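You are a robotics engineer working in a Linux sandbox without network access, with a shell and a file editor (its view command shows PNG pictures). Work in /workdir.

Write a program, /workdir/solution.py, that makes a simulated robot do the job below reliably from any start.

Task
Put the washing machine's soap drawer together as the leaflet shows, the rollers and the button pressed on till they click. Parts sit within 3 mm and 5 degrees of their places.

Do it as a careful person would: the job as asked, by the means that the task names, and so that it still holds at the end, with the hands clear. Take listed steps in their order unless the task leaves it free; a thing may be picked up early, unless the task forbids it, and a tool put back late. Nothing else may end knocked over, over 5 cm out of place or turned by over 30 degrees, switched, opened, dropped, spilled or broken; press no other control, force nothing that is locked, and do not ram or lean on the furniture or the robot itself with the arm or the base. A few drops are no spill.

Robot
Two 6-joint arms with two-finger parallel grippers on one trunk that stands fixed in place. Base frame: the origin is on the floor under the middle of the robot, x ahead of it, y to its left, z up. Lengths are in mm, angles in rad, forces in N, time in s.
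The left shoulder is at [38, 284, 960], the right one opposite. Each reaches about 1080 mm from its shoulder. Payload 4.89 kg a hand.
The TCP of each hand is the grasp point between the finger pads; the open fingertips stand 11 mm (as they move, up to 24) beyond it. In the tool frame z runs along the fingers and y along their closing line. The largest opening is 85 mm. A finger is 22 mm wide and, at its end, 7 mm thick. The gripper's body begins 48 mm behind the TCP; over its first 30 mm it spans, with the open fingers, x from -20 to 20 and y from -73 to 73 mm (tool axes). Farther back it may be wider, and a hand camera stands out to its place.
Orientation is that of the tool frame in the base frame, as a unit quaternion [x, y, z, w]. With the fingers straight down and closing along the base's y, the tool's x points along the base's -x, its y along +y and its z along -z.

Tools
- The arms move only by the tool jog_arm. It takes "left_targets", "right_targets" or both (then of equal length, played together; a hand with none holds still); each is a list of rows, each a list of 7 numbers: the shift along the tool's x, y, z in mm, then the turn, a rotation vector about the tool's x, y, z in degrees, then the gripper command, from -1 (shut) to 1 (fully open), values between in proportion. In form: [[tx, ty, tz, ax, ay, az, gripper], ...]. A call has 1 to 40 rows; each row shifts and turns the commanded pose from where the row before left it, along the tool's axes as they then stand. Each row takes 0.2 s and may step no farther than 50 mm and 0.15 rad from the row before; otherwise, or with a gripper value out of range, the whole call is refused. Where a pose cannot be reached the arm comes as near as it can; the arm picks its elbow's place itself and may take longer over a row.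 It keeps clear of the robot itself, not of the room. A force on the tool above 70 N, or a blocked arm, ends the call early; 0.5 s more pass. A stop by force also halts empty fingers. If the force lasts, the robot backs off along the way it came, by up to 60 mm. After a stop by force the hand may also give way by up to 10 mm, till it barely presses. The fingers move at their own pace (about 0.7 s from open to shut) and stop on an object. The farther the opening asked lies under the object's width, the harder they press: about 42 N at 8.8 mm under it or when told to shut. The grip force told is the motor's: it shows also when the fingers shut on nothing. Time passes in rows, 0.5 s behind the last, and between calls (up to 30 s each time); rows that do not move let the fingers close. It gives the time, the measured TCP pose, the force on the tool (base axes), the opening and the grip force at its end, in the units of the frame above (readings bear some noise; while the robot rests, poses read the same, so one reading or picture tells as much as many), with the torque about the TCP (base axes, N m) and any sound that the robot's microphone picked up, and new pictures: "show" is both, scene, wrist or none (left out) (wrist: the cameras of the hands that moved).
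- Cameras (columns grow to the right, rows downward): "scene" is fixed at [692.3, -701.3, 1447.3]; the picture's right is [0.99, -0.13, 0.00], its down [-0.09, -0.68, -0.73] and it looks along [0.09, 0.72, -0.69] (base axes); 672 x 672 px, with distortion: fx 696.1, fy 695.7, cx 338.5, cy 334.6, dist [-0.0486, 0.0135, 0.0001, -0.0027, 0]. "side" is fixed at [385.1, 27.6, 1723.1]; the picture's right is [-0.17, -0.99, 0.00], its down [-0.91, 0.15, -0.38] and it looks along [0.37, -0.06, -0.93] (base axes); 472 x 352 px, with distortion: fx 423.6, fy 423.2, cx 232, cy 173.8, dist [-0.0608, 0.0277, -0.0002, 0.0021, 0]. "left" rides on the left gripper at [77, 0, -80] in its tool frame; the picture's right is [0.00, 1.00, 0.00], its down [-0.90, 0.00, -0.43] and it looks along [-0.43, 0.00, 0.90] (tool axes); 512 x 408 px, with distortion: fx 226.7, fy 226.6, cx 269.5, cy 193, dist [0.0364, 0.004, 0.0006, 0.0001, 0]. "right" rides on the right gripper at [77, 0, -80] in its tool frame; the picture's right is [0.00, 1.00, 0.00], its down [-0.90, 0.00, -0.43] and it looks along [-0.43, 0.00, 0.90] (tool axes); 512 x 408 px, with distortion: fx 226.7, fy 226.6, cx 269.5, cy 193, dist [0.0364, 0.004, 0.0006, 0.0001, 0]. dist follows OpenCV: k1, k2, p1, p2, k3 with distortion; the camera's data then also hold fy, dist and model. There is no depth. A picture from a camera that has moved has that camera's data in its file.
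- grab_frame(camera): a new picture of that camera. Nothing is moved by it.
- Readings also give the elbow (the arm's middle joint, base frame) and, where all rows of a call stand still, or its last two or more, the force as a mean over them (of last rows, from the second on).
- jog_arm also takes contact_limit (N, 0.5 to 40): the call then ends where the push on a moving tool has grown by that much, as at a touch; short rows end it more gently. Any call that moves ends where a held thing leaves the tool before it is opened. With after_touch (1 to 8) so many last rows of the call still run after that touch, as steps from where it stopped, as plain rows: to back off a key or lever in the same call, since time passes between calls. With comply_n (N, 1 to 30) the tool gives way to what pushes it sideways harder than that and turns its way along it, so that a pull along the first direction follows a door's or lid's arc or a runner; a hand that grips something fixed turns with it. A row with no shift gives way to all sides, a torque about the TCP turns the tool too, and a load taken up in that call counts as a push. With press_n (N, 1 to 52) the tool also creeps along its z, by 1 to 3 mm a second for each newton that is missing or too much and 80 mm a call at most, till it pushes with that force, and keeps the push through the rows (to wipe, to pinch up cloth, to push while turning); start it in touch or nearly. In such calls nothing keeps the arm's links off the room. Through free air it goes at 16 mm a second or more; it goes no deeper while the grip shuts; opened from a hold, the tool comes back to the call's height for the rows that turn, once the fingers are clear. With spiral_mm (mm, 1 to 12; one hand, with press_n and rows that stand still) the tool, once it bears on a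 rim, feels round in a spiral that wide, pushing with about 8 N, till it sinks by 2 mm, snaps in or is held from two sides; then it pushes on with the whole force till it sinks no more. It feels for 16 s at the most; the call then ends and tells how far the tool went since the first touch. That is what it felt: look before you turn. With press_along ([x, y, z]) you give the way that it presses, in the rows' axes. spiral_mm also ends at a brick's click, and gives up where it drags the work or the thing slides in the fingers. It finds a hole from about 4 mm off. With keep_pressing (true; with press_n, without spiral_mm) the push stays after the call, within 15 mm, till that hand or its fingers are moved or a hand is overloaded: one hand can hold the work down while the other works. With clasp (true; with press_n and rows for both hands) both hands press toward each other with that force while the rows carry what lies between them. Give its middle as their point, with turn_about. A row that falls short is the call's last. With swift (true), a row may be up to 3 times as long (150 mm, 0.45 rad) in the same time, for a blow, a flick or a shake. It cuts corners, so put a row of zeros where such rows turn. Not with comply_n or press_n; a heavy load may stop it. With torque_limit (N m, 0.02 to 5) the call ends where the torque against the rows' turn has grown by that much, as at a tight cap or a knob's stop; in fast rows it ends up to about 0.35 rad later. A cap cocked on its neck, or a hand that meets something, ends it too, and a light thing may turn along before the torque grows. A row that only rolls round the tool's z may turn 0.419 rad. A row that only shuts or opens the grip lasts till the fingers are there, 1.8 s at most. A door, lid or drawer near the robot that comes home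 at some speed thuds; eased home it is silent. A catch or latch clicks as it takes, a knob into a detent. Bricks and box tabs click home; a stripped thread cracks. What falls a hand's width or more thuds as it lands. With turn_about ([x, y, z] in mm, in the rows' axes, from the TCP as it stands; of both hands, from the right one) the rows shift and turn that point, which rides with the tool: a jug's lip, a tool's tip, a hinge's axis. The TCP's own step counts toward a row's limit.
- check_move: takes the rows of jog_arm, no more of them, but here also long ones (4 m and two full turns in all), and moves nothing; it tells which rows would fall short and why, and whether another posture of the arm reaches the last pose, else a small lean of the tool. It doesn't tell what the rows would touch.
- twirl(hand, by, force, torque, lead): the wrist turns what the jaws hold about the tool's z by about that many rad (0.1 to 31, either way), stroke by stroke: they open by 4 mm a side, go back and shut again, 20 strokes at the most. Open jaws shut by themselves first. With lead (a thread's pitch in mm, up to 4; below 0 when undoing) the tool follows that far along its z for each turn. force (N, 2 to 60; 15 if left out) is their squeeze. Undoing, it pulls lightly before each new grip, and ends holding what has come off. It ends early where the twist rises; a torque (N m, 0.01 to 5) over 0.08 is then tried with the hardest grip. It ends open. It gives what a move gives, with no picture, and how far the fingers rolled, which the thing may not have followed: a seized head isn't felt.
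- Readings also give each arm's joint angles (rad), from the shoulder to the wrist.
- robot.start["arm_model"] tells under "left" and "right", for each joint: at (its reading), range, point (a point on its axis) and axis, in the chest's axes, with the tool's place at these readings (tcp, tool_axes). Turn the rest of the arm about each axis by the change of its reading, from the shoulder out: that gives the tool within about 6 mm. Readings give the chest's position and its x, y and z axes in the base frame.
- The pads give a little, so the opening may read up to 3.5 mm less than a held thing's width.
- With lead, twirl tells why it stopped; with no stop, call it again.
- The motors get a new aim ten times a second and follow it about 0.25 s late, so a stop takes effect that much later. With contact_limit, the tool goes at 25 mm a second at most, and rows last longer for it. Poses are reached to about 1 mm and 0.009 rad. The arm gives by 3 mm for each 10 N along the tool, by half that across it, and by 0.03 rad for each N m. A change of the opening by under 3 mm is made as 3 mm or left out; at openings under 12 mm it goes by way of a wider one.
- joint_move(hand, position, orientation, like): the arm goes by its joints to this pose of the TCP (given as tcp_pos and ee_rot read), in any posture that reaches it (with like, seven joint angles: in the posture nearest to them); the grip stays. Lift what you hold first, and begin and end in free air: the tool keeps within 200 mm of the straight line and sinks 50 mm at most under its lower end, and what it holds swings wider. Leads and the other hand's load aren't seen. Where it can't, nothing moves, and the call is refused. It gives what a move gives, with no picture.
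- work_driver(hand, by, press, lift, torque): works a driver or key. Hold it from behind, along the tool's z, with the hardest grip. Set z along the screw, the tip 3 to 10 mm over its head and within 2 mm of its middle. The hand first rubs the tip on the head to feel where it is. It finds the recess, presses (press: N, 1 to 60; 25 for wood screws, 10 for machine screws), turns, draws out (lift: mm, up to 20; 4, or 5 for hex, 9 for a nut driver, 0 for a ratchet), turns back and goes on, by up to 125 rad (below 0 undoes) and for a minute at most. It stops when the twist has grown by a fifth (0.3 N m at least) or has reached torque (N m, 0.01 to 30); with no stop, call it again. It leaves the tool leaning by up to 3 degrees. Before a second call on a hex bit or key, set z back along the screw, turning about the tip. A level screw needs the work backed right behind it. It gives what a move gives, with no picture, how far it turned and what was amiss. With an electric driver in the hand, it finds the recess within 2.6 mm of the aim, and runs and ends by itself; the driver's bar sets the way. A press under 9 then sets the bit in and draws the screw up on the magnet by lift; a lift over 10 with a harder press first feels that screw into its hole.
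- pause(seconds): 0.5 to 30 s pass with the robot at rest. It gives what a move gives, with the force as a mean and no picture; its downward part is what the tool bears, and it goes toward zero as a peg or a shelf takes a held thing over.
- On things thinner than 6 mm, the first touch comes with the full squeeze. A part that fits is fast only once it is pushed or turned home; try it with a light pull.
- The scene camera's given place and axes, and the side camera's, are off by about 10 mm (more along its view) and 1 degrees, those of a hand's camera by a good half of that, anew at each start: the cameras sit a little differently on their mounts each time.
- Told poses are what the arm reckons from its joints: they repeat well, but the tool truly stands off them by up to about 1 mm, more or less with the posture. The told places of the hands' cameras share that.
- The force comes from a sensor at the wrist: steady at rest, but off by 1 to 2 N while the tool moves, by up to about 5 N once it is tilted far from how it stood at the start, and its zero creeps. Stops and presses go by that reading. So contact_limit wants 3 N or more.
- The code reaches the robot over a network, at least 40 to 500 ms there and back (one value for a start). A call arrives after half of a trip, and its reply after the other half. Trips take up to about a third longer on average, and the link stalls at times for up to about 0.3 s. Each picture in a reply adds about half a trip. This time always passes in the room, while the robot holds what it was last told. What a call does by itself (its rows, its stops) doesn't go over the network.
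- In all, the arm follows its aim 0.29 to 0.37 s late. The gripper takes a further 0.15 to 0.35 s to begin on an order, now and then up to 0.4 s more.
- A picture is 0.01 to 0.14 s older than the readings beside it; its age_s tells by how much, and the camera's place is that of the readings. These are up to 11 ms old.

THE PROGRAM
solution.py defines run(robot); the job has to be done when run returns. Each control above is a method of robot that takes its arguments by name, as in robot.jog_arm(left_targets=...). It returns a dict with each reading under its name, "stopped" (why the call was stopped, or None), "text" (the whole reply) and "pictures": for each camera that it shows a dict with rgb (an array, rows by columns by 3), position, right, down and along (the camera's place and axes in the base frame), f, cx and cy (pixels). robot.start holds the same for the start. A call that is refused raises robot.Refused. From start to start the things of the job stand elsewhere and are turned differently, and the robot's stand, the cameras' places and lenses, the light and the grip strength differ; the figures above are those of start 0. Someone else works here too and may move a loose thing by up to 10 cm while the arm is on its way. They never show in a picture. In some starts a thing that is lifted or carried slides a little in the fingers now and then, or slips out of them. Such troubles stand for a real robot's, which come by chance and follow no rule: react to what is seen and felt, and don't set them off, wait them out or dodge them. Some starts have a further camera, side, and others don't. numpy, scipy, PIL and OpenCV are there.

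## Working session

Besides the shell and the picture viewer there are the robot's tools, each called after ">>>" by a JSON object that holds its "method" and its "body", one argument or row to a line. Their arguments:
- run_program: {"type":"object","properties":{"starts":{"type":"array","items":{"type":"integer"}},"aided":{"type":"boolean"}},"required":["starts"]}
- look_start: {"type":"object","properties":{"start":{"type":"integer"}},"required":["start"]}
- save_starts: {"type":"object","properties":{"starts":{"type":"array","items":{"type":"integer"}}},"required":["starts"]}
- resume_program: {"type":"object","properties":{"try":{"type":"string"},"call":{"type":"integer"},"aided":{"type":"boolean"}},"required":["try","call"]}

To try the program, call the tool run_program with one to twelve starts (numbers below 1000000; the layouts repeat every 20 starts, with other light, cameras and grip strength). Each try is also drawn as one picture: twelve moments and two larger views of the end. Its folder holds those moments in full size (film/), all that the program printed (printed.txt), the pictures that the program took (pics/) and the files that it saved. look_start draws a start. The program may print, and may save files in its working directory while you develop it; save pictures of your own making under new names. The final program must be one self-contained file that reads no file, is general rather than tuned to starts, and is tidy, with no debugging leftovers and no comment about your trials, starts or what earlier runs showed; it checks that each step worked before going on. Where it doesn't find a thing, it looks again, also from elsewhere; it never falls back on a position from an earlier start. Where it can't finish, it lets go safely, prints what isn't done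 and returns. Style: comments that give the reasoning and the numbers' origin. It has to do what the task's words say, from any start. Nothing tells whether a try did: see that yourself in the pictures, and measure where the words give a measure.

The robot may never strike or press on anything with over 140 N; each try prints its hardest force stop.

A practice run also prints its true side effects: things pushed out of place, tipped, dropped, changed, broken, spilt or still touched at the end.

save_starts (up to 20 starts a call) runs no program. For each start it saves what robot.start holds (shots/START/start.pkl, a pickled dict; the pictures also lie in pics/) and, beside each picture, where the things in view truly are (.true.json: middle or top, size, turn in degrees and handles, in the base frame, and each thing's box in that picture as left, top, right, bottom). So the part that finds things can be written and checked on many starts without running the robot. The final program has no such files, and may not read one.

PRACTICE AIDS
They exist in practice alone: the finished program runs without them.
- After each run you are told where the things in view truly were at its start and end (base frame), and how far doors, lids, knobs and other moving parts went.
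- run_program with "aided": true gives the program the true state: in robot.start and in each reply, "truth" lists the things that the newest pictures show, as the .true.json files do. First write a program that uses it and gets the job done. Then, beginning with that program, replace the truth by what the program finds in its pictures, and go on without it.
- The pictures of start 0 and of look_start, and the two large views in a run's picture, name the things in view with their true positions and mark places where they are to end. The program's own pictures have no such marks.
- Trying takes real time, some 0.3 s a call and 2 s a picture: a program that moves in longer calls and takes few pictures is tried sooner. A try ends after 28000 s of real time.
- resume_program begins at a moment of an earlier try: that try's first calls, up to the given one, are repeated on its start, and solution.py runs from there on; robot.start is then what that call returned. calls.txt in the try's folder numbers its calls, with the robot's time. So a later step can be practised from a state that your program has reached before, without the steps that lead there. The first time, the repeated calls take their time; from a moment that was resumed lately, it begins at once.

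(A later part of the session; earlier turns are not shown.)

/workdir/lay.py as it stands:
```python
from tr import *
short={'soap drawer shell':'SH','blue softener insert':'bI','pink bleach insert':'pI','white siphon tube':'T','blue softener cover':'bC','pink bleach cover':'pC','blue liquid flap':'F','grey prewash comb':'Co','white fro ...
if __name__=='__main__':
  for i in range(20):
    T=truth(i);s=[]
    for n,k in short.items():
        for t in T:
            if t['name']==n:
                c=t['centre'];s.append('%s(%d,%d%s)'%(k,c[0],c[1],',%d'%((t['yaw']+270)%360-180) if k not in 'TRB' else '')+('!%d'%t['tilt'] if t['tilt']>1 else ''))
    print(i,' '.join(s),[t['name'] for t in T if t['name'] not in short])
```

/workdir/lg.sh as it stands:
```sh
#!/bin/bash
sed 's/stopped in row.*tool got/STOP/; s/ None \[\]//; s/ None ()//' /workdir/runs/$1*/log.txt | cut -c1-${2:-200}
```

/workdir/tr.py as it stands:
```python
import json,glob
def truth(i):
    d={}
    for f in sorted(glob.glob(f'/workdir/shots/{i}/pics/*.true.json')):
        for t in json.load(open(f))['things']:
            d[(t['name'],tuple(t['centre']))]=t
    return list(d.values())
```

```bash
cd /workdir && ./lg.sh 011 220 | head -330; ls runs; python lay.py
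```

```text
[-1] checkpoint 28 pink insert
[-1] ===== pink insert left 1.28 <-0.0 0.0 55.8 yaw 0.0 lean [ 0. -0.]>
[0] pick pink insert 0.98 254 <807.02 309.93 743.86 yaw 4.10 rv [-0.01 -0.02]>
[1] pick pink insert 0.39 582 <807.00 309.92 744.04 yaw 4.15 rv [-0.02 -0.03]>
[1] TROUBLE the pink insert is not where it was
[4] look for pink insert ((0.97 0.97 0.99 1005 <810.80 272.24 743.12 yaw 3.68 rv [ 0.01 -0.02]>) (0.54 0.59 0.90 992 <805.08 276.76 739.35 yaw 93.68 rv [ 0.   -0.01]>))
[4] ===== pink insert left 1.57 <-0.0 0.0 47.7 yaw -90.0 lean [-0. -0.]>
[5] pick pink insert 0.92 259 <811.02 272.17 743.72 yaw 3.81 rv [-0.   -0.02]>
[6] pick pink insert 0.91 587 <810.91 272.10 744.18 yaw 3.75 rv [-0.03 -0.01]>
[6] down None [ 0.2   0.28 -0.48  0.03  0.01 -0.03] [-0.3  0.7  0.1]
[6] gripped 56.00 40.60 [-0.5  0.7  0.3]
[7] lifted None None [-0.1  0.9 -0.8]
[7] held 0.99 296 0.98 [-0.18  0.09  0.23  0.25 -0.6   0.14] 56.00
[8] held 0.95 296 1.00 [ 0.26  0.18 -0.07 -0.09  0.08  0.  ] 56.00
[8] shell 0.94 696 [-0.19  0.12 -0.59 -0.02  0.04  0.04]
[9] held 0.96 296 1.00 [-0.35  0.05  0.07 -0.04  0.19  0.01] 56.00
[9] shell 0.95 538 [ 0.22 -0.37  0.1   0.04  0.01 -0.01]
[9] lowered STOP <0.64 0.27 19.14 yaw -0.30 rv [0.23 0.14]> [-0.5  0.5 -0.5] 
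[9]   step <0.64 0.37 19.14 yaw -0.30 rv [0.23 0.14]> [-0.8  0.9  2.9]
[9]   step <0.64 0.37 19.14 yaw -0.30 rv [0.23 0.14]> [-1.8  1.7  7.2]
[9]   step <0.64 0.27 18.84 yaw -0.30 rv [0.23 0.14]> [-2.3  1.8 10.1]
[9]   step <0.65 0.07 17.14 yaw -0.14 rv [0.23 0.14]> [-1.8  1.1  9.6]
[9]   step <0.65 -0.03 17.04 yaw -0.14 rv [0.23 0.14]> [-2.9  2.1 13.4]
[9]   step <0.65 -0.03 16.94 yaw -0.14 rv [0.23 0.14]> [-3.9  2.6 18.2]
[9]   step <0.76 -0.19 16.34 yaw -0.14 rv [ 0.15 -0.1 ]> [-4.7  2.6 21.1]
[9]   step <0.66 -0.23 14.84 yaw -0.14 rv [-0.02 -0.1 ]> [-4.6  1.  21.2]
[9]   step <0.66 -0.13 13.64 yaw -0.14 rv [-0.02 -0.1 ]> [-5.2  1.6 24.1]
[9]   step <0.66 -0.13 13.54 yaw -0.14 rv [-0.02 -0.1 ]> [-6.2  2.2 27.2]
[9]   step <0.66 -0.33 12.04 yaw -0.14 rv [-0.02 -0.1 ]> [-6.2  1.8 26.7]
[9]   step <0.67 -0.53 9.84 yaw -0.14 rv [-0.02 -0.1 ]> [-5.4  1.8 26.6]
[9]   step <0.77 -0.73 7.84 yaw -0.14 rv [-0.02 -0.1 ]> [-6.1  1.8 26.4]
[9]   step <0.58 -0.84 6.14 yaw -0.14 rv [-0.02 -0.1 ]> [-6.2  1.  26.3]
[9]   step <0.78 -1.03 4.14 yaw -0.14 rv [-0.02 -0.1 ]> [-5.5  1.2 26.3]
[9]   step <0.88 -1.03 2.34 yaw -0.14 rv [-0.02 -0.1 ]> [-5.4  1.6 27.1]
[9]   step <0.88 -0.83 0.84 yaw -0.14 rv [-0.02 -0.1 ]> [-5.5  1.9 26.8]
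[9]   step <0.92 -0.90 -0.16 yaw -0.14 rv [-0.1  -0.02]> [-6.9  2.8 30.9]
[10] held 0.75 296 0.77 [-0.06 -0.06 -0.35  0.06 -0.2  -0.09] 56.00
[10] end <0.94 -1.16 0.20 yaw -0.05 rv [-0.46 -0.13]>
[12] shell 0.77 1502 [-0.09  0.34  0.13  0.14 -0.18  0.43]
[12] verify pink insert 0.94 426 <1.07 -0.21 0.89 yaw 0.10 rv [ 0.33 -0.32]>
[12] checkpoint 69 blue insert
[12] ===== blue insert left 1.29 <-0.0 0.0 55.8 yaw 0.0 lean [ 0. -0.]>
[13] pick blue insert 0.98 248 <813.50 219.81 743.92 yaw 4.13 rv [-0.01 -0.02]>
[14] pick blue insert 0.98 577 <813.69 219.82 743.94 yaw 4.13 rv [-0.01 -0.04]>
[14] down None [-0.05 -0.13 -0.13 -0.1   0.15  0.11] [-0.5  0.8  0.1]
[14] gripped 44.10 40.20 [-1.   0.8  0.8]
[15] lifted None None [-0.3  0.4 -0.7]
[15] held 0.99 301 0.98 [-0.05  0.5   0.47 -0.   -0.59  0.04] 44.10
[16] held 0.99 301 0.97 [ 0.05 -0.03 -0.01 -0.07  0.07 -0.14] 44.10
[16] shell 0.97 442 [-0.04  0.1  -0.16 -0.02  0.11 -0.04]
[17] held 0.99 301 0.97 [-0.19 -0.05 -0.46  0.03  0.08  0.04] 44.10
[17] shell 0.95 454 [ 0.08 -0.14  0.28 -0.08  0.04  0.  ]
[17] lowered STOP <0.32 0.25 17.96 yaw -0.26 rv [-0.02 -0.01]> [-0.2  0.3 -3.2] 
[17]   step <0.44 0.04 16.76 yaw -0.14 rv [-0.02 -0.24]> [0.5 0.8 0.2]
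[17]   step <0.44 0.04 16.76 yaw -0.14 rv [-0.02 -0.24]> [-0.7  1.8  4.5]
[17]   step <0.33 0.15 16.76 yaw -0.26 rv [ 0.09 -0.13]> [-1.6  2.1  8.1]
[17]   step <0.64 -0.05 15.96 yaw -0.26 rv [-0.02 -0.13]> [-1.6  1.5 10.1]
[17]   step <0.47 -0.17 14.26 yaw -0.26 rv [-0.14 -0.47]> [ 0.9 -0.2 10.8]
[17]   step <0.54 -0.26 13.76 yaw -0.26 rv [-0.02 -0.13]> [-2.1  2.7 13.8]
[17]   step <0.57 -0.07 11.76 yaw -0.26 rv [-0.14 -0.47]> [-0.2  0.8 13.9]
[17]   step <0.65 -0.36 9.56 yaw -0.14 rv [-0.02 -0.24]> [ 0.7  0.5 13.6]
[17]   step <0.84 -0.35 8.46 yaw -0.14 rv [ 0.09 -0.13]> [ 0.   0.1 13.7]
[17]   step <0.64 -0.25 6.26 yaw -0.14 rv [ 0.09 -0.13]> [ 0.   0.2 13.7]
[17]   step <0.54 -0.36 4.06 yaw -0.14 rv [ 0.09 -0.13]> [ 0.4  0.4 13.1]
[17]   step <0.65 -0.36 1.66 yaw -0.14 rv [ 0.09 -0.13]> [ 0.5  0.2 13.2]
[17]   step <0.55 -0.36 0.26 yaw -0.14 rv [ 0.09 -0.13]> [ 0.4  0.3 13.3]
[17]   step <0.56 -0.37 -0.14 yaw -0.14 rv [-0.02 -0.24]> [-1.3  1.6 17.6]
[17]   step <0.67 -0.38 -0.14 yaw -0.14 rv [-0.14 -0.36]> [-4.9  1.8 22.4]
[17]   step <0.56 -0.48 -0.24 yaw -0.14 rv [-0.14 -0.24]> [-3.1  2.6 26. ]
[17]   step <0.66 -0.37 -0.24 yaw -0.14 rv [-0.02 -0.24]> [-4.8  3.7 30.8]
[18] held 0.78 300 0.80 [0.48 0.2  0.06 0.05 0.22 0.07] 44.10
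[18] end <-0.34 -0.32 -0.09 yaw -0.10 rv [-0.08 -0.02]>
[20] shell 0.95 1298 [-1.14  0.06 -0.47 -0.03  0.03  0.05]
[20] verify blue insert 0.88 448 <0.17 -0.41 0.24 yaw -0.19 rv [-0.05  0.39]>
[20] checkpoint 103 pink insert's tube
[20] ===== pink insert's tube left 0.87 <-0.0 0.0 70.5 yaw 0.0 lean [ 0. -0.]>
[21] pick pink insert's tube 0.58 118 <655.71 208.21 744.57 yaw -0.38 rv [-0. -0.]>
[22] pick pink insert's tube 0.60 257 <655.80 208.19 743.72 yaw -0.34 rv [-0.   -0.01]>
[22] down None [-0.49 -0.19 -0.1   0.23 -0.22 -0.  ] [-0.2  0.8  0.5]
[22] gripped 16.10 42.70 [-0.1  0.8  0.6]
[23] lifted None None [-0.1 -0.3 -0.5]
[23] held 0.76 85 0.85 [ 0.09  0.72  0.46  0.61 -0.46  0.  ] 16.10
[24] held 0.76 84 0.87 [-0.33  0.15 -0.11  0.    0.15  0.  ] 16.10
[24] shell 0.95 527 [-0.1   0.18  0.4  -0.02 -0.01  0.03]
[24] host pink insert 0.91 230 <36.94 -0.61 4.63 yaw 0.12 rv [ 0.33 -0.31]>
[25] held 0.78 83 0.84 [-0.08 -0.1  -0.04  0.11 -0.04  0.01] 16.10
[25] shell 0.97 442 [ 0.31 -0.23 -0.04 -0.05 -0.01 -0.02]
[25] host pink insert 0.87 210 <36.95 -0.69 4.46 yaw -0.09 rv [ 0.33 -0.31]>
[25] lowered STOP <0.67 -0.23 2.07 yaw -0.00 rv [-0.03 -0.13]> [-0.6  0.8  1.1] 
[25]   step <0.76 -0.20 2.07 yaw -0.00 rv [-0.03 -0.13]> [-1.2  1.   4. ]
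[25]   step <0.78 -0.11 2.08 yaw -0.01 rv [ 0.2 -0.1]> [-1.3  1.1  7.9]
[25]   step <0.91 -0.14 2.08 yaw -0.01 rv [ 0.1  -0.23]> [-1.6  0.3 11.3]
[25]   step <0.93 -0.28 2.07 yaw -0.01 rv [-0.01 -0.24]> [-2.7  0.5 14.9]
[25]   step <1.03 -0.25 1.97 yaw -0.12 rv [-0.01 -0.24]> [-3.5  1.1 18.6]
[25]   step <1.46 -0.11 1.88 yaw -0.12 rv [ 0.12 -0.34]> [-3.3  1.2 22.1]
[25]   step <2.19 -0.11 1.68 yaw -0.12 rv [ 0.26 -0.55]> [-2.   1.6 24.9]
[25]   step <2.59 -0.38 0.48 yaw -0.12 rv [ 0.16 -0.68]> [-1.   0.  25.8]
[25]   step <2.75 -0.24 -1.02 yaw -0.12 rv [ 0.16 -0.68]> [-1.7 -0.2 26.2]
[25]   step <3.01 -0.07 -3.02 yaw -0.14 rv [ 0.16 -0.68]> [-2.2  0.1 27.8]
[25]   step <2.98 -0.17 -4.42 yaw -0.01 rv [ 0.08 -0.92]> [-1.2  0.8 28.5]
[26] held 0.51 83 0.40 [ 0.67  0.18 -0.04 -0.03 -0.92  0.  ] 15.70
[26] end <2.91 0.74 -4.55 yaw -0.13 rv [ 0.09 -1.73]>
[28] shell 0.94 1128 [ 0.14  0.5  -0.13  0.04 -0.02  0.1 ]
[28] verify pink insert's tube 0.66 200 <0.20 -0.00 3.19 yaw 0.68 rv [-0.14  0.4 ]>
[28] checkpoint 131 blue insert's tube
[28] ===== blue insert's tube left 0.87 <-0.0 0.0 70.5 yaw 0.0 lean [ 0. -0.]>
[29] pick blue insert's tube 0.64 118 <649.08 297.83 744.74 yaw 1.15 rv [0. 0.]>
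[30] pick blue insert's tube 0.57 256 <649.36 298.11 743.78 yaw 1.08 rv [ 0.01 -0.  ]>
[30] down None [-0.26 -0.7  -0.45  0.22  0.01 -0.05] [0.1 0.7 0.1]
[30] gripped 16.10 35.70 [0.1 0.7 0.2]
[31] lifted None None [ 0.   0.6 -0.3]
[31] held 0.77 82 0.83 [-0.01  0.53  0.03  0.56 -0.69  0.03] 16.10
[32] held 0.78 85 0.87 [0.19 0.21 0.14 0.02 0.28 0.  ] 16.10
[32] shell 0.96 542 [-0.19  0.08  0.11 -0.02  0.05  0.02]
[32] host blue insert 0.87 228 <-49.85 -0.40 4.19 yaw -0.57 rv [-0.05  0.38]>
[33] held 0.79 85 0.85 [ 0.    0.16 -0.16  0.02 -0.01  0.01] 16.10
[33] shell 0.97 479 [-0.07 -0.16 -0.1  -0.    0.01 -0.01]
[33] host blue insert 0.83 208 <-49.92 -0.37 4.29 yaw -0.87 rv [-0.04  0.38]>
[33] lowered STOP <0.17 0.16 2.49 yaw -0.18 rv [-0.07 -0.09]> [-0.7  0.3  1. ] 
[33]   step <0.30 0.18 2.49 yaw -0.18 rv [-0.05 -0.2 ]> [-1.2  0.6  4.6]
[33]   step <0.43 0.11 2.49 yaw -0.18 rv [-0.05 -0.2 ]> [-2.5  1.2  8.7]
[33]   step <0.56 0.09 2.49 yaw -0.18 rv [-0.15 -0.33]> [-2.7  0.  12.3]
[33]   step <0.77 0.23 2.39 yaw -0.18 rv [-0.14 -0.44]> [-3.3  0.3 16.3]
[33]   step <0.99 0.19 2.29 yaw -0.18 rv [-0.14 -0.44]> [-4.1  0.6 20.2]
[33]   step <1.62 0.13 1.60 yaw -0.18 rv [-0.1  -0.67]> [-2.6  0.9 22.3]
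[33]   step <2.43 0.03 0.00 yaw -0.18 rv [-0.09 -0.78]> [-1.9  1.2 21.6]
[33]   step <2.37 -0.32 -1.10 yaw -0.18 rv [-0.22 -0.68]> [-2.  -0.2 22.4]
[33]   step <2.60 -0.35 -2.30 yaw -0.18 rv [-0.22 -0.68]> [-2.   0.3 25.1]
[33]   step <2.51 -0.15 -3.70 yaw -0.18 rv [-0.09 -0.78]> [-0.7  0.9 25.5]
[33]   step <2.38 -0.20 -5.90 yaw -0.18 rv [-0.22 -0.68]> [-3.1  0.6 26.7]
[34] held 0.53 91 0.30 [ 2.08  0.15  1.46  0.08 -2.57  0.01] 15.70
[34] end <3.07 0.47 -7.37 yaw -0.21 rv [-0.3  -3.25]>
[36] shell 0.95 1256 [-0.01 -0.3   0.27  0.01 -0.05  0.05]
[36] verify blue insert's tube 0.69 198 <0.48 0.35 2.19 yaw 0.45 rv [ 0.01 -0.37]>
[36] checkpoint 159 pink cover
[36] ===== pink cover left 3.00 <-0.0 0.0 27.8 yaw 0.0 lean [ 0. -0.]>
[37] pick pink cover 1.00 146 <730.26 322.44 743.52 yaw 85.90 rv [-0.  0.]>
[38] pick pink cover 0.97 311 <730.15 322.28 744.17 yaw 85.94 rv [ 0.01 -0.  ]>
[38] down None [-0.35  0.43 -0.66 -0.08  0.08  0.25] [ 0.2  0.6 -0.2]
[38] gripped 44.10 42.00 [0.4 0.7 0.2]
[39] lifted None None [ 0.3  0.1 -0.6]
[39] held 0.99 139 0.84 [ 0.9   0.47  0.03  0.3  -0.35 -0.41] 44.10
[40] held 0.97 140 0.96 [ 0.21 -0.14 -0.22 -0.04  0.37 -0.  ] 44.10
[40] shell 0.95 355 [-0.26 -0.16 -0.23 -0.01 -0.01  0.02]
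[40] host pink insert 0.87 124 <36.95 -0.60 4.53 yaw 0.24 rv [ 0.33 -0.29]>
[41] held 0.95 139 0.98 [-0.28  0.11 -0.   -0.02 -0.07 -0.07] 44.10
[41] shell 0.96 336 [ 0.3  -0.1   0.04  0.02  0.01 -0.01]
[41] host pink insert 0.89 106 <36.84 -0.62 4.59 yaw 0.25 rv [ 0.33 -0.29]>
[41] lowered STOP <-0.33 0.32 0.65 yaw -0.44 rv [0.23 0.11]> [-0.5  0.3  0.1] 
[41]   step <-0.23 0.11 0.55 yaw -0.44 rv [0.   0.11]> [0.  0.7 3.1]
[41]   step <-0.03 0.10 0.44 yaw -0.44 rv [-0.23  0.11]> [ 1.1 -0.9  5.4]
[41]   step <0.47 -0.10 0.54 yaw -0.44 rv [-0.23  0.11]> [-2.3  2.  11.6]
[41]   step <0.58 -0.30 0.44 yaw -0.44 rv [-0.23 -0.12]> [-0.3  1.1 14.5]
[41]   step <0.68 -0.30 0.34 yaw -0.44 rv [-0.23 -0.12]> [-4.4  0.7 18.5]
[41]   step <0.78 -0.35 0.34 yaw -0.44 rv [-0.12 -0.12]> [-2.   1.2 19.4]
[41]   step <0.83 -0.35 0.24 yaw -0.32 rv [-0.12 -0.23]> [-2.7  1.8 22.6]
[41]   step <0.83 -0.29 0.24 yaw -0.32 rv [-0.   -0.23]> [-4.2  2.3 26.6]
[41]   step <0.99 -0.40 -0.26 yaw -0.32 rv [-0.   -0.35]> [-5.3  2.8 30.2]
[42] held 0.77 143 0.91 [ 0.18  0.29 -0.41 -0.04  0.44  0.23] 44.10
[42] end <0.89 0.12 0.25 yaw 0.02 rv [0.05 0.09]>
[44] shell 0.94 997 [ 0.21  0.02 -0.32 -0.01 -0.06 -0.1 ]
[44] verify pink cover 0.89 251 <0.78 0.47 0.34 yaw 0.21 rv [0.93 0.09]>
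[44] checkpoint 185 blue cover
[44] ===== blue cover left 2.54 <-0.0 0.0 27.8 yaw 0.0 lean [ 0. -0.]>
[45] pick blue cover 0.97 146 <725.94 212.88 743.46 yaw 4.15 rv [-0.  0.]>
[46] pick blue cover 0.91 311 <725.72 213.17 744.20 yaw 4.16 rv [-0.  0.]>
[46] down None [-0.62  0.23  0.41  0.01 -0.23 -0.14] [0.4 0.1 0.3]
[46] gripped 44.10 40.20 [0.6 0.3 0.3]
[47] lifted None None [-0.2  0.1 -0.7]
[47] held 0.97 143 0.91 [-0.84  0.57  0.79 -0.02 -0.01 -0.1 ] 44.10
[48] held 0.94 143 0.93 [ 0.05 -0.03  0.12 -0.01  0.07 -0.05] 44.10
[48] shell 0.97 436 [0.   0.17 0.04 0.01 0.04 0.05]
[48] host blue insert 0.90 120 <-49.87 -0.42 4.27 yaw -0.06 rv [-0.04  0.38]>
[49] held 0.94 142 0.95 [ 0.17 -0.25 -0.22  0.02 -0.07  0.06] 44.10
[49] shell 0.95 414 [-0.11 -0.23  0.23 -0.01  0.02  0.01]
[49] host blue insert 0.87 108 <-49.91 -0.35 4.20 yaw -0.27 rv [-0.04  0.38]>
[49] lowered STOP <-0.12 -0.38 0.87 yaw 0.07 rv [ 0.05 -0.3 ]> [0.1 0.6 1. ] 
[49]   step <0.06 -0.33 0.97 yaw 0.18 rv [-0.06 -0.07]> [-1.   0.3  3.7]
[49]   step <0.68 -0.43 0.58 yaw 0.18 rv [-0.06 -0.3 ]> [-1.7  1.4  7.7]
[49]   step <0.68 -0.43 0.48 yaw 0.07 rv [-0.06 -0.3 ]> [-0.3  1.1 11.9]
[49]   step <0.68 -0.49 0.48 yaw 0.07 rv [-0.18 -0.3 ]> [-0.5  0.8 15.6]
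[49]   step <0.68 -0.49 0.48 yaw 0.07 rv [-0.18 -0.3 ]> [-1.8  1.3 19.6]
[49]   step <0.68 -0.49 0.38 yaw 0.07 rv [-0.18 -0.3 ]> [-2.6  1.7 23.9]
[49]   step <0.58 -0.54 0.27 yaw 0.07 rv [-0.29 -0.3 ]> [-3.5  2.2 27.1]
[49]   step <0.79 -0.64 -0.42 yaw 0.07 rv [-0.29 -0.3 ]> [-4.8  2.8 29.7]
[49]   step <1.26 -0.86 -1.22 yaw 0.07 rv [ 0.05 -0.41]> [-3.7  2.4 32.1]
[50] held 0.77 143 0.86 [-0.05  0.19 -1.01  0.08 -0.31 -0.18] 44.10
[50] end <1.28 -0.57 0.59 yaw 0.25 rv [-0.14 -0.38]>
[52] shell 0.94 1241 [ 0.23 -0.12 -0.22  0.04  0.01  0.06]
[52] verify blue cover 0.96 253 <0.72 -0.56 0.85 yaw 0.15 rv [-0.25 -0.34]>
[52] checkpoint 211 comb
[52] ===== comb right 1.47 <-0.0 0.0 60.8 yaw -90.0 lean [-0. -0.]>
[53] pick comb 0.96 53 <745.86 -184.02 743.99 yaw 7.42 rv [-0.   -0.02]>
[54] pick comb 0.93 157 <745.90 -183.97 743.89 yaw 7.24 rv [-0.   -0.02]>
[54] down None [ 0.03 -0.33 -0.13 -0.09  0.1   0.05] [0.1 1.4 0.2]
[54] gripped 3.80 43.70 [0.  1.2 0.1]
[55] lifted None None [ 0.   0.4 -1. ]
[55] held 1.00 52 0.57 [-0.04  0.34  0.36  0.16 -0.41  0.09] 3.80
[56] held 0.98 52 0.98 [-0.22 -0.09 -0.02 -0.05 -0.06 -0.  ] 3.80
[56] shell 0.88 652 [ 0.58 -0.39  0.89  0.04  0.04  0.07]
[57] held 1.00 50 0.99 [-0.26  0.21 -0.01 -0.02 -0.    0.09] 3.80
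[57] shell 0.93 577 [-0.24  0.26  0.19  0.16 -0.03 -0.06]
[57] lowered None <-0.15 -0.02 -0.57 yaw -0.00 rv [0.15 0.06]> [-0.1 -0.2  2.3] 
[57]   step <-0.34 -0.01 -0.67 yaw 0.08 rv [0.07 0.14]> [-0.8 -0.9  6.6]
[57]   step <-0.46 -0.25 -0.77 yaw 0.08 rv [-0.25 -0.02]> [-0.8 -1.7  9.9]
[57]   step <-0.54 -0.35 -0.77 yaw -0.00 rv [-0.25  0.14]> [-0.4 -2.5 14.6]
[57]   step <-0.54 -0.45 -0.77 yaw -0.00 rv [-0.25  0.14]> [-2.1 -2.2 18.2]
[57]   step <-0.64 -0.48 -0.87 yaw -0.00 rv [-0.09  0.14]> [-3.1 -3.5 22.3]
[57]   step <-0.64 -0.58 -0.97 yaw -0.00 rv [-0.09  0.14]> [-4.  -2.5 26.3]
[57]   step <-0.74 -0.58 -1.07 yaw -0.00 rv [-0.09  0.14]> [-6.  -1.8 30.1]
[58] held 0.24 50 0.89 [-0.15 -0.03 -0.14 -0.    0.13 -0.01] 3.80
[58] end <-0.16 -0.39 -0.94 yaw 0.01 rv [0.04 0.14]>
[60] shell 0.92 1276 [ 0.28 -0.27  0.07 -0.04  0.02  0.08]
[60] verify comb 0.89 114 <0.34 -1.29 0.73 yaw -0.19 rv [-1.21 -0.7 ]>
[60] checkpoint 236 flap
[60] ===== flap right 1.35 <-0.0 0.0 60.8 yaw -90.0 lean [-0. -0.]>
[61] pick flap 0.98 53 <759.48 -282.88 744.36 yaw 7.68 rv [ 0.   -0.01]>
[62] pick flap 0.98 157 <759.42 -282.95 744.81 yaw 7.81 rv [-0.  0.]>
[62] down None [ 0.17 -0.85  0.05  0.09 -0.08 -0.27] [-0.2  0.2 -0.1]
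[62] gripped 3.80 43.80 [0.1 0.2 0. ]
[63] lifted None None [ 0.7 -0.2 -0.7]
[63] held 0.75 52 0.96 [ 0.8   0.34 -0.04  0.57 -1.04 -0.  ] 3.80
[64] held 0.85 52 0.85 [-0.17 -0.01  0.01 -0.09 -0.15  0.03] 3.80
[64] shell 0.89 531 [ 0.27 -0.05 -0.27  0.    0.03 -0.02]
[65] held 1.00 54 0.49 [-0.23  0.34  0.03 -0.15 -0.06  0.18] 3.80
[65] shell 0.83 438 [-0.44  0.22 -0.28 -0.02 -0.06 -0.03]
[65] lowered None <-0.47 -0.16 1.03 yaw 0.26 rv [ 0.14 -0.04]> [-0.4 -0.3  5.2] 
[65]   step <-0.52 -0.32 0.93 yaw 0.26 rv [-0.11  0.2 ]> [ 0.7 -0.4  9.1]
[65]   step <-0.57 -0.34 0.93 yaw 0.18 rv [-0.02 -0.04]> [-2.2 -1.6 12.8]
[65]   step <-0.72 -0.59 0.83 yaw 0.26 rv [-0.27  0.2 ]> [-1.4 -1.9 16.4]
[65]   step <-0.81 -0.58 0.83 yaw 0.26 rv [-0.35  0.28]> [-2.5 -2.2 20. ]
[65]   step <-0.91 -0.85 0.63 yaw 0.26 rv [-0.51  0.28]> [-3.1 -3.1 23.2]
[65]   step <-0.81 -0.78 0.43 yaw 0.10 rv [-0.35  0.29]> [-3.9 -3.5 26.6]
[65]   step <-1.00 -0.80 0.43 yaw 0.10 rv [-0.27  0.37]> [-5.1 -3.8 30.3]
[66] held 0.25 52 0.38 [-0.   -0.33  0.31 -0.02  0.2  -0.11] 3.80
[66] end <-0.93 -0.57 0.22 yaw 0.05 rv [-0.07  0.19]>
[68] shell 0.85 1021 [ 0.62  0.24  0.23 -0.03  0.01  0.14]
[68] verify flap 1.00 115 <0.18 -0.84 -0.34 yaw 0.14 rv [-1.58 -0.48]>
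[68] checkpoint 260 left roller
[68] ===== left roller left 4.60 <-9.3 0.0 30.8 yaw 0.0 lean [  0. -24.]>
[69] pick left roller 0.79 92 <702.24 -302.01 741.60 yaw -2.73 rv [-0. -0.]>
[70] pick left roller 0.72 176 <701.71 -301.48 742.71 yaw -0.56 rv [-0.01 -0.  ]>
[70] down None [ 0.59 -0.35  0.15 -0.03  0.11  0.06] [ 0.1 -0.9  1.7]
[70] gripped 17.50 39.00 [ 0.2 -0.8  1.8]
[71] lifted None None [-0.1 -1.1  0.6]
[71] held 0.77 52 1.00 [-1.47  0.25  0.05  0.    1.36 -0.  ] 17.50
[72] held 0.75 52 1.00 [ 0.04  0.07  0.19  0.01  0.2  -0.01] 17.50
[72] shell 0.93 562 [ 0.07 -1.12 -0.92 -0.18  0.16  0.03]
[73] held 0.75 52 1.00 [-0.05  0.02 -0.03  0.01  0.09 -0.  ] 17.50
[73] shell 0.83 426 [ 0.17 -0.79 -0.13 -0.13  0.01 -0.06]
[73] lowered STOP <0.60 -0.08 1.75 yaw -0.03 rv [-0.09 -0.01]> [-0.1 -0.4  2.3] clock: 563.2
left_tcp_pos: [823.1, 117.5, 792.9]
left_ee_rot: [0.69, 0.688, -0.16, 0.156]
left_force: [-0.1, -0.4, 2.3]
left_torque: [0.16, 0.0, 0.05]
left_grip_width: 17.5
left_gripper_force: 38.9
left_joint angles: [0.082, 0.941, 0.0, 1.175, 2.147, 1.122, -1.485]
left_elbow: [401.0, 385.1, 1211.0]
right_tcp_pos: [520.7, -469.8, 1001.0]
right_ee_rot: [-0.001, 1.0, -0.001, -0.001]
right_force: [0.0, -0.4, 0.7]
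right_torque: [0.04, -0.02, 0.01]
right_grip_width: 85.0
right_gripper_force: 0.1
right_joint angles: [-0.4, -0.051, 0.0, 1.991, 1.939, 1.573, -0.403]
right_elbow: [42.9, -404.9, 1384.0]
left joints allow a turn about the tool's z of: [1.571, -4.538]
chest position: [0.0, -0.0, 959.9]
chest axes: [[1.0, 0.0, 0.0], [0.0, 1.0, 0.0], [0.0, 0.0, 1.0]]
STOP
[73]   step <0.60 0.02 1.65 yaw -0.03 rv [-0.09 -0.01]> [-0.3 -0.5  5.5]
[73]   step <0.54 0.06 1.46 yaw -0.21 rv [-0.14 -0.09]> [-2.1 -0.2  9.5]
[73]   step <0.53 0.26 1.30 yaw -0.09 rv [ 0.   -0.26]> [-3.1 -0.4 13.3]
[74] shell now 0.71 <729.77 15.18 739.39 yaw -0.42 rv [-0.28  0.25]>
[74]   step <0.33 0.46 0.50 yaw -0.09 rv [ 0.   -0.26]> [-3.8 -0.2 16. ] None (heard: snap)
[74]   step <0.33 0.66 0.50 yaw -0.09 rv [ 0.   -0.26]> [-4.8 -0.1 19.4]
[74]   step <0.61 0.86 0.33 yaw -0.06 rv [ 0.16 -0.42]> [-2.9 -0.2 22.8]
[75] shell now 0.64 <730.65 15.61 739.27 yaw -0.45 rv [0.01 0.19]>
[75]   step <0.39 1.25 -1.34 yaw -0.02 rv [ 0.32 -0.58]> [-2.4 -1.  23.7]
[75]   step <0.14 1.31 -2.45 yaw -0.04 rv [ 0.24 -0.5 ]> [-4.1 -0.3 24.4]
[75]   step <-0.12 1.56 -3.33 yaw -0.02 rv [ 0.32 -0.58]> [-4.7  0.8 26.2]
[76] shell now 0.64 <730.82 15.12 741.09 yaw -0.60 rv [-1.35  0.31]>
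[76]   step <-0.18 1.91 -3.42 yaw -0.04 rv [ 0.24 -0.66]> [-5.7  1.4 29.5]
[76]   step <-0.78 1.70 -4.22 yaw -0.00 rv [ 0.4  -0.66]> [-3.6  3.7 31.8]
[77] held 0.12 52 1.00 [-0.49 -0.04 -1.46 -0.    0.26  0.  ] 17.50
[77] end <-1.17 1.61 -2.76 yaw -0.02 rv [ 0.32 -0.32]>
[79] shell 0.91 1346 [ 1.52  2.19 -0.08 -0.07  0.06 -0.01]
[79] verify left roller 0.71 177 <-0.04 0.24 1.12 yaw 0.08 rv [-1.3  -0.14]>
[79] checkpoint 292 right roller
[79] ===== right roller right 1.78 <-0.0 0.0 28.4 yaw 0.0 lean [ 0. -0.]>
[80] pick right roller 0.89 76 <685.78 -181.93 742.06 yaw -1.68 rv [-0.  0.]>
[81] pick right roller 0.83 168 <685.58 -181.90 743.61 yaw -1.73 rv [-0. -0.]>
[81] down None [ 0.02 -0.5   0.46  0.12  0.01  0.06] [ 0.8 -0.4  0.9]
[81] gripped 17.80 44.70 [ 0.7 -0.7  1.1]
[82] lifted None None [ 0.  -0.1 -0.4]
[82] held 0.74 61 0.88 [-1.46  0.54  1.61  0.07  1.39 -0.  ] 17.80
[83] held 0.75 61 0.99 [-0.8  -0.23 -0.16 -0.01  0.19  0.  ] 17.80
[83] shell 0.88 491 [-0.33  1.11  1.32  0.46 -0.13  0.13]
[84] held 0.69 61 0.97 [-0.11 -0.01  0.27 -0.    0.1   0.  ] 17.80
[84] shell 0.95 243 [ 0.17  0.78 -0.43  0.36 -0.1  -0.18]
[84] lowered None <0.43 -0.30 0.76 yaw 0.10 rv [0.05 0.15]> [ 0.1 -0.7  5.3] clock: 622.9
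left_tcp_pos: [519.4, 469.5, 997.4]
left_ee_rot: [0.0, 1.0, 0.002, 0.001]
left_force: [-0.3, 0.6, 0.2]
left_torque: [-0.07, -0.06, 0.0]
left_grip_width: 85.0
left_gripper_force: 0.1
left_joint angles: [-0.4, -0.052, 0.0, 2.002, 1.953, 1.574, -0.4]
left_elbow: [42.0, 405.0, 1384.0]
right_tcp_pos: [824.6, -74.9, 792.0]
right_ee_rot: [-0.706, 0.708, 0.014, 0.012]
right_force: [0.1, -0.7, 5.3]
right_torque: [0.06, 0.06, 0.0]
right_grip_width: 17.8
right_gripper_force: 45.3
right_joint angles: [0.253, 1.021, 0.0, 0.937, 1.965, 1.536, -1.312]
right_elbow: [409.0, -322.0, 1182.0]
right joints allow a turn about the tool's z of: [4.363, -1.745]
chest position: [-0.4, 0.1, 960.2]
chest axes: [[1.0, 0.0, 0.0002], [0.0, 1.0, 0.0], [-0.0002, 0.0, 1.0]]
[84]   step <0.45 -0.50 0.65 yaw 0.10 rv [0.05 0.31]> [-1.7 -1.4  8.8]
[84]   step <0.43 -0.58 0.65 yaw 0.09 rv [-0.11  0.15]> [-0.7 -0.7 11.6]
[84]   step <0.43 -0.58 0.55 yaw 0.09 rv [-0.11  0.15]> [-1.6 -1.  15.3]
[85] shell now 0.77 <731.44 19.64 740.64 yaw 0.19 rv [0.7  0.32]>
[85]   step <0.53 -0.87 0.45 yaw 0.09 rv [-0.27  0.15]> [-2.9 -1.4 18.9]
[85]   step <0.53 -0.97 0.35 yaw 0.09 rv [-0.27  0.15]> [-3.6 -1.7 22.7]
[85]   step <0.86 -1.23 -0.95 yaw 0.09 rv [-0.19  0.07]> [-3.8 -1.6 24. ]
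[86] shell now 0.80 <732.12 20.82 739.60 yaw -0.41 rv [ 0.68 -0.33]>
[86]   step <0.80 -1.55 -1.94 yaw 0.09 rv [-0.43 -0.01]> [-1.7 -1.  24.9]
002_start2
003_start0
004_start12
005_start12
006_start1
006_start15
006_start9
007_start12
008_start12
009_start12
010_start12
011_start12
0 SH(810,-39,1) bI(814,146,-5) pI(872,338,-178) T(656,160) T(664,250) bC(726,154,-5) pC(734,244,-5) F(749,-330,-1) Co(750,-230,-1) P(818,-281,-1) R(690,-220) R(689,-340) B(689,-280) ct(744,198,-5) pt(749,-280,-1) []
1 SH(695,21,-89) bI(824,215,0) pI(686,407,173) T(666,215) T(666,305) bC(736,215,0) pC(795,314,-105) F(751,-281,-4) Co(758,-181,-4) P(823,-236,-4) R(698,-167) R(691,-287) B(694,-227) ct(750,260,0) pt(754,-231,-4) []
2 SH(751,-30,1) bI(830,151,-2) pI(724,375,52) T(672,157) T(675,247) bC(742,154,-2) pC(899,318,141) F(723,-329,-2) Co(726,-229,-2) P(793,-281,-2) R(667,-217) R(662,-336) B(665,-277) ct(758,199,-2) pt(725,-279,-2) []
3 SH(797,29,2) bI(824,215,0) pI(768,295,-100) T(666,215) T(666,305) bC(736,215,0) pC(768,423,25) F(780,-281,11) Co(761,-182,11) P(838,-219,11) R(700,-184) R(723,-302) B(711,-243) ct(750,260,0) pt(770,-231,11) []
4 SH(749,64,170) bI(874,265,0) pI(789,463,-147) T(716,265) T(716,355) bC(786,265,0) pC(786,355,0) F(800,-230,0) Co(800,-130,0) P(869,-180,0) R(740,-120) R(740,-240) B(740,-180) ct(800,310,0) pt(800,-180,0) []
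5 SH(770,-84,-7) bI(837,112,3) pI(848,332,-162) T(679,104) T(675,194) bC(749,108,3) pC(740,303,56) F(714,-385,-6) Co(725,-286,-6) P(788,-342,-6) R(666,-269) R(654,-389) B(660,-329) ct(761,153,3) pt(719,-335,-6) []
6 SH(767,37,1) bI(824,215,0) pI(747,417,-114) T(666,215) T(666,305) bC(736,215,0) pC(736,305,0) F(777,-275,5) Co(768,-176,5) P(841,-220,5) R(707,-171) R(718,-291) B(713,-231) ct(750,260,0) pt(772,-226,5) []
7 SH(693,26,-4) bI(824,215,0) pI(755,409,-132) T(666,215) T(666,305) bC(736,215,0) pC(716,312,87) F(738,-285,-2) Co(741,-185,-2) P(808,-237,-2) R(682,-173) R(678,-293) B(680,-233) ct(750,260,0) pt(740,-235,-2) ['soap drawer leaflet']
8 SH(789,69,1) bI(831,270,3) pI(843,449,-165) T(673,261) T(668,351) bC(743,265,3) pC(785,342,-60) F(750,-230,0) Co(750,-130,0) P(819,-180,0) R(690,-120) R(690,-240) B(690,-180) ct(754,311,3) pt(750,-180,0) []
9 SH(853,-31,-5) bI(894,166,-7) pI(887,262,-26) T(737,184) T(748,274) bC(807,176,-7) pC(830,348,12)!9 F(878,-330,2) Co(874,-230,2) P(945,-277,2) R(814,-223) R(819,-343) B(816,-283) pt(876,-280,2) []
10 SH(756,-33,-172) bI(874,165,0) pI(792,371,-53) T(716,165) T(716,255) bC(786,165,0) pC(824,245,48) F(787,-331,-1) Co(788,-231,-1) P(856,-281,-1) R(728,-220) R(727,-340) B(727,-280) ct(800,210,0) pt(787,-281,-1) []
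11 SH(732,-16,-1) bI(824,165,0) pI(729,241,73) T(666,165) T(666,255) bC(736,165,0) pC(797,381,50) F(720,-330,8) Co(707,-231,8) P(781,-272,8) R(646,-229) R(662,-348) B(654,-289) ct(750,210,0) pt(713,-281,8) []
12 SH(729,17,-1) bI(814,219,4) pI(807,309,4) T(656,208) T(650,298) bC(726,213,4) pC(731,322,86) F(759,-283,8) Co(746,-184,8) P(821,-225,8) R(685,-182) R(701,-301) B(693,-242) ct(737,259,4) pt(753,-234,8) []
13 SH(760,-42,-2) bI(794,145,-12) pI(823,371,73) T(640,178) T(659,266) bC(708,164,-12) pC(711,356,-176) F(783,-331,2) Co(779,-231,2) P(850,-278,2) R(719,-223) R(724,-343) B(721,-283) ct(732,205,-12) pt(781,-281,2) []
14 SH(799,72,7) bI(874,265,0) pI(874,355,0) T(716,265) T(716,355) bC(786,265,0) pC(774,478,-69) F(766,-229,-4) Co(773,-130,-4) P(838,-184,-4) R(714,-116) R(706,-235) B(710,-175) ct(800,310,0) pt(770,-180,-4) []
15 SH(806,119,0) bI(824,315,0) pI(724,395,161) T(666,315) T(666,405) bC(736,315,0) pC(883,520,39) F(747,-173,3) Co(743,-73,3) P(813,-120,3) R(682,-66) R(688,-186) B(685,-126) ct(750,360,0) pt(745,-123,3) []
16 SH(794,123,-2) bI(824,315,0) pI(788,395,-151) T(666,315) T(666,405) bC(736,315,0) pC(698,515,78) F(746,-180,6) Co(735,-80,6) P(809,-123,6) R(675,-77) R(687,-196) B(681,-136) ct(750,360,0) pt(741,-130,6) []
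17 SH(753,28,6) bI(824,215,0) pI(894,413,26) T(666,215) T(666,305) bC(736,215,0) pC(736,305,0) F(734,-282,-4) Co(741,-182,-4) P(806,-237,-4) R(681,-168) R(673,-288) B(677,-228) ct(750,260,0) pt(737,-232,-4) []
18 SH(838,-26,-6) bI(924,165,0) pI(867,255,-28) T(766,165) T(766,255) bC(836,165,0) pC(861,382,-161) F(825,-327,2) Co(821,-227,2) P(891,-274,2) R(760,-220) R(765,-340) B(763,-280) ct(850,210,0) pt(823,-277,2) []
19 SH(843,-38,2) bI(851,167,6) pI(842,256,6) T(694,150) T(685,239) bC(764,157,6) pC(754,247,6) F(777,-333,7) Co(766,-234,7) P(840,-276,7) R(705,-231) R(719,-350) B(712,-290) ct(773,204,6) pt(772,-283,7) []
```

View /workdir/start0/pics/000_scene.png

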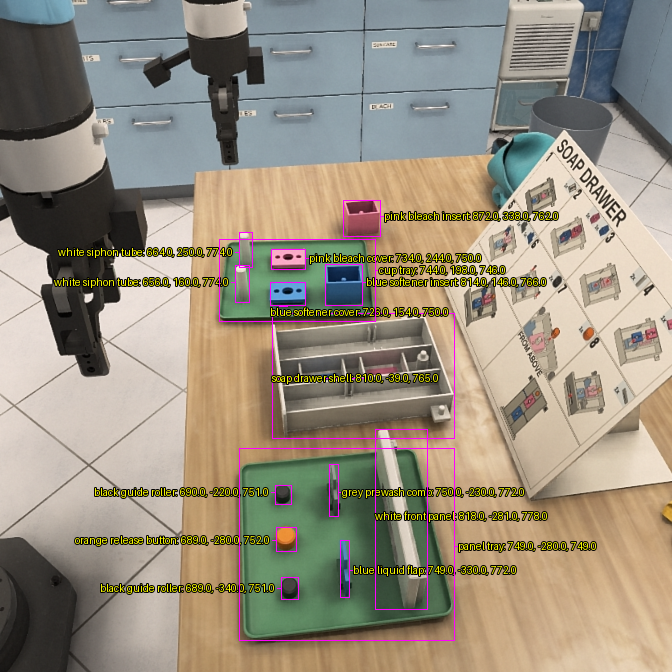

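```bash
cd /workdir && ./lg.sh 011 200 | sed -n '331,460p' | grep -v "^left_\|^right_\|^chest\|joints allow"; ls runs/011_start12 | head -30; cat runs/011_start12/printed.txt | head -50; tail -5 runs/011_start12/calls.txt | cut -c1-300
```

```text
[86]   step <1.12 -1.11 -3.64 yaw 0.09 rv [-0.35 -0.09]> [-2.7 -1.1 24.9] None (heard: snap)
[86]   step <0.72 -1.23 -5.04 yaw 0.09 rv [-0.19  0.07]> [-4.7 -1.9 27.3]
[87] held 0.78 59 0.94 [-0.41 -0.27 -3.56 -0.02  0.76  0.  ] 17.50
[87] end <0.93 -1.54 -1.31 yaw 0.09 rv [-0.09  1.07]>
[89] shell 0.86 1171 [ 1.04 -1.31  0.55 -0.31 -0.02  0.18]
[89] verify right roller 0.88 156 <0.12 0.00 0.35 yaw -0.13 rv [ 0.29 -1.14]>
[89] checkpoint 321 button
[89] ===== button right 1.62 <-0.0 0.0 28.3 yaw 0.0 lean [ 0. -0.]>
[90] pick button 0.68 76 <693.26 -241.40 744.87 yaw 1.41 rv [-0. -0.]>
[91] pick button 0.82 168 <693.47 -241.52 743.77 yaw 1.41 rv [-0. -0.]>
[91] down None [-0.27  0.52 -0.77  0.11  0.12  0.08] [-0.2  0.4  0.3]
[91] gripped 21.70 39.90 [ 0.9 -0.1  0.1]
[92] lifted None None [ 0.1 -0.4 -0.1]
[92] held 0.78 63 0.50 [-1.56  0.21 -0.73  0.1   0.97 -0.  ] 21.70
[93] held 0.81 62 0.47 [-0.31 -0.19  0.11 -0.01  0.44  0.  ] 21.70
[93] shell 0.93 377 [ 0.23 -0.28 -0.05 -0.1  -0.04 -0.  ]
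[94] held 0.75 59 0.46 [ 0.2   0.09  0.14  0.02  0.09 -0.  ] 21.70
[94] shell 0.88 267 [-0.18  0.19 -0.06 -0.07 -0.02 -0.01]
[94] lowered STOP <0.36 -0.17 -0.39 yaw -0.13 rv [0.01 0.16]> [-0.2 -0.2  1.5] clock: 674.3
STOP
[94]   step <0.72 -0.07 -0.49 yaw -0.13 rv [0.01 0.04]> [-0.2 -0.2  3.5]
[94]   step <0.72 0.03 -0.59 yaw -0.13 rv [0.01 0.04]> [-1.4 -1.2  7.2]
[94]   step <0.82 0.03 -0.69 yaw -0.13 rv [0.01 0.04]> [-2.2 -1.4 10.8]
[95] shell now 0.52 <731.79 18.53 740.41 yaw -0.14 rv [-0.03 -0.06]>
[95]   step <0.97 0.13 -0.79 yaw -0.13 rv [ 0.01 -0.07]> [-3.3 -1.7 14.3]
[95]   step <1.17 -0.07 -0.99 yaw -0.13 rv [ 0.01 -0.07]> [-4.5 -2.3 17.6]
[95]   step <1.58 0.13 -1.48 yaw -0.13 rv [ 0.01 -0.3 ]> [-5.2 -2.9 20.4]
[96] shell now 0.53 <732.11 18.60 740.22 yaw -0.08 rv [-0.04 -0.08]>
[96]   step <1.68 0.28 -2.58 yaw -0.13 rv [ 0.12 -0.3 ]> [-3.3 -2.1 21.7]
[96]   step <2.08 0.38 -3.48 yaw -0.13 rv [ 0.12 -0.3 ]> [-3.5 -2.2 23. ]
[96]   step <2.08 -0.08 -5.48 yaw -0.13 rv [ 0.01 -0.3 ]> [-4.1 -2.8 23.5] None (heard: snap)
[97] held 0.77 52 0.49 [-0.55  0.28 -2.93  0.02  1.45 -0.  ] 21.30
[97] end <1.93 0.24 -2.57 yaw -0.13 rv [0.1  0.92]>
[99] shell 0.91 638 [-0.29  0.46 -0.3  -0.01 -0.04  0.05]
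[99] verify button 0.77 182 <-0.40 -0.24 0.94 yaw -0.54 rv [-1.29  1.11]>
[99] checkpoint 349 panel
[99] ===== panel right 1.74 <-4.5 -0.0 78.5 yaw 90.0 lean [ 0. -0.]>
[100] pick panel 0.53 218 <820.43 -224.86 746.01 yaw 7.68 rv [ 0.01 -0.02]>
[101] pick panel 0.51 491 <820.23 -223.47 746.47 yaw 7.71 rv [ 0.02 -0.02]>
[101] down None [-0.25  0.11 -1.26  0.06 -0.06  0.16] [ 0.3 -0.4  0.2]
[101] gripped 11.90 45.50 [ 0.2 -0.3  0.6]
[102] lifted None None [ 0.6 -0.1 -0.8]
[102] held 0.64 171 0.99 [ 1.21  0.23 -0.25  0.85 -1.63  0.08] 11.90
[103] held 0.72 170 1.00 [-0.27  0.29  0.45  0.21  0.3   0.05] 11.90
[103] shell 0.83 416 [-0.01  0.06  0.27  0.05  0.   -0.  ]
[104] held 0.67 172 1.00 [-0.02  0.13  0.3   0.15  0.05 -0.08] 11.90
[104] shell 0.84 299 [ 0.16  0.16 -0.4   0.   -0.    0.07]
[104] lowered STOP <1.32 1.08 2.18 yaw -0.01 rv [ 0.56 -0.09]> [ 0.1 -0.4  0.5] 
[104]   step <1.42 0.95 2.28 yaw -0.00 rv [ 0.4  -0.09]> [-0.9 -2.2  4.5]
[104]   step <1.54 1.07 2.18 yaw -0.00 rv [ 0.48 -0.17]> [-2.3 -3.2  8.7]
[104]   step <1.75 1.27 1.29 yaw -0.00 rv [ 0.56 -0.25]> [-2.3 -2.8 10.5]
[104]   step <1.87 1.28 1.30 yaw 0.08 rv [ 0.56 -0.41]> [-1.8 -2.6 14.2]
[104]   step <2.09 1.16 1.21 yaw 0.08 rv [ 0.4  -0.57]> [-3.1 -3.2 18.4]
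[104]   step <2.09 1.16 1.21 yaw 0.08 rv [ 0.4  -0.57]> [-4.4 -3.9 22.8]
[104]   step <1.98 1.13 1.21 yaw -0.08 rv [ 0.32 -0.49]> [-5.1 -4.7 26.9]
[104]   step <2.09 1.12 1.12 yaw -0.08 rv [ 0.23 -0.57]> [-6.3 -5.3 30.9]
[104]   step <2.19 1.12 1.12 yaw -0.08 rv [ 0.23 -0.57]> [-7.  -5.8 35.8]
[104]   step <2.29 1.00 1.12 yaw -0.07 rv [ 0.07 -0.57]> [-8.3 -6.2 39.7]
[104]   step <2.28 0.99 1.11 yaw -0.07 rv [-0.01 -0.49]> [-8.4 -6.4 42. ]
[104]   step <2.18 1.29 1.11 yaw -0.07 rv [-0.01 -0.49]> [-10.   -4.3  45.8]
[105] held 0.66 170 1.00 [ 0.53 -0.25 -0.55  0.03 -1.33  0.04] 11.90
[105] end <1.55 1.85 2.15 yaw -0.13 rv [ 0.92 -0.28]>
[107] shell 0.92 714 [ 1.88  0.02  0.3  -0.15  0.1  -0.05]
[107] verify panel 0.65 448 <0.51 -1.62 2.86 yaw -0.09 rv [ 0.07 -1.42]>
D.pkl
S.pkl
calls.txt
film
film.png
log.txt
pics
printed.txt
solution.py
374 746.5 s jog_arm
375 748.5 s jog_arm
376 750.1 s jog_arm
377 752.0 s jog_arm
378 754.0 s jog_arm
```

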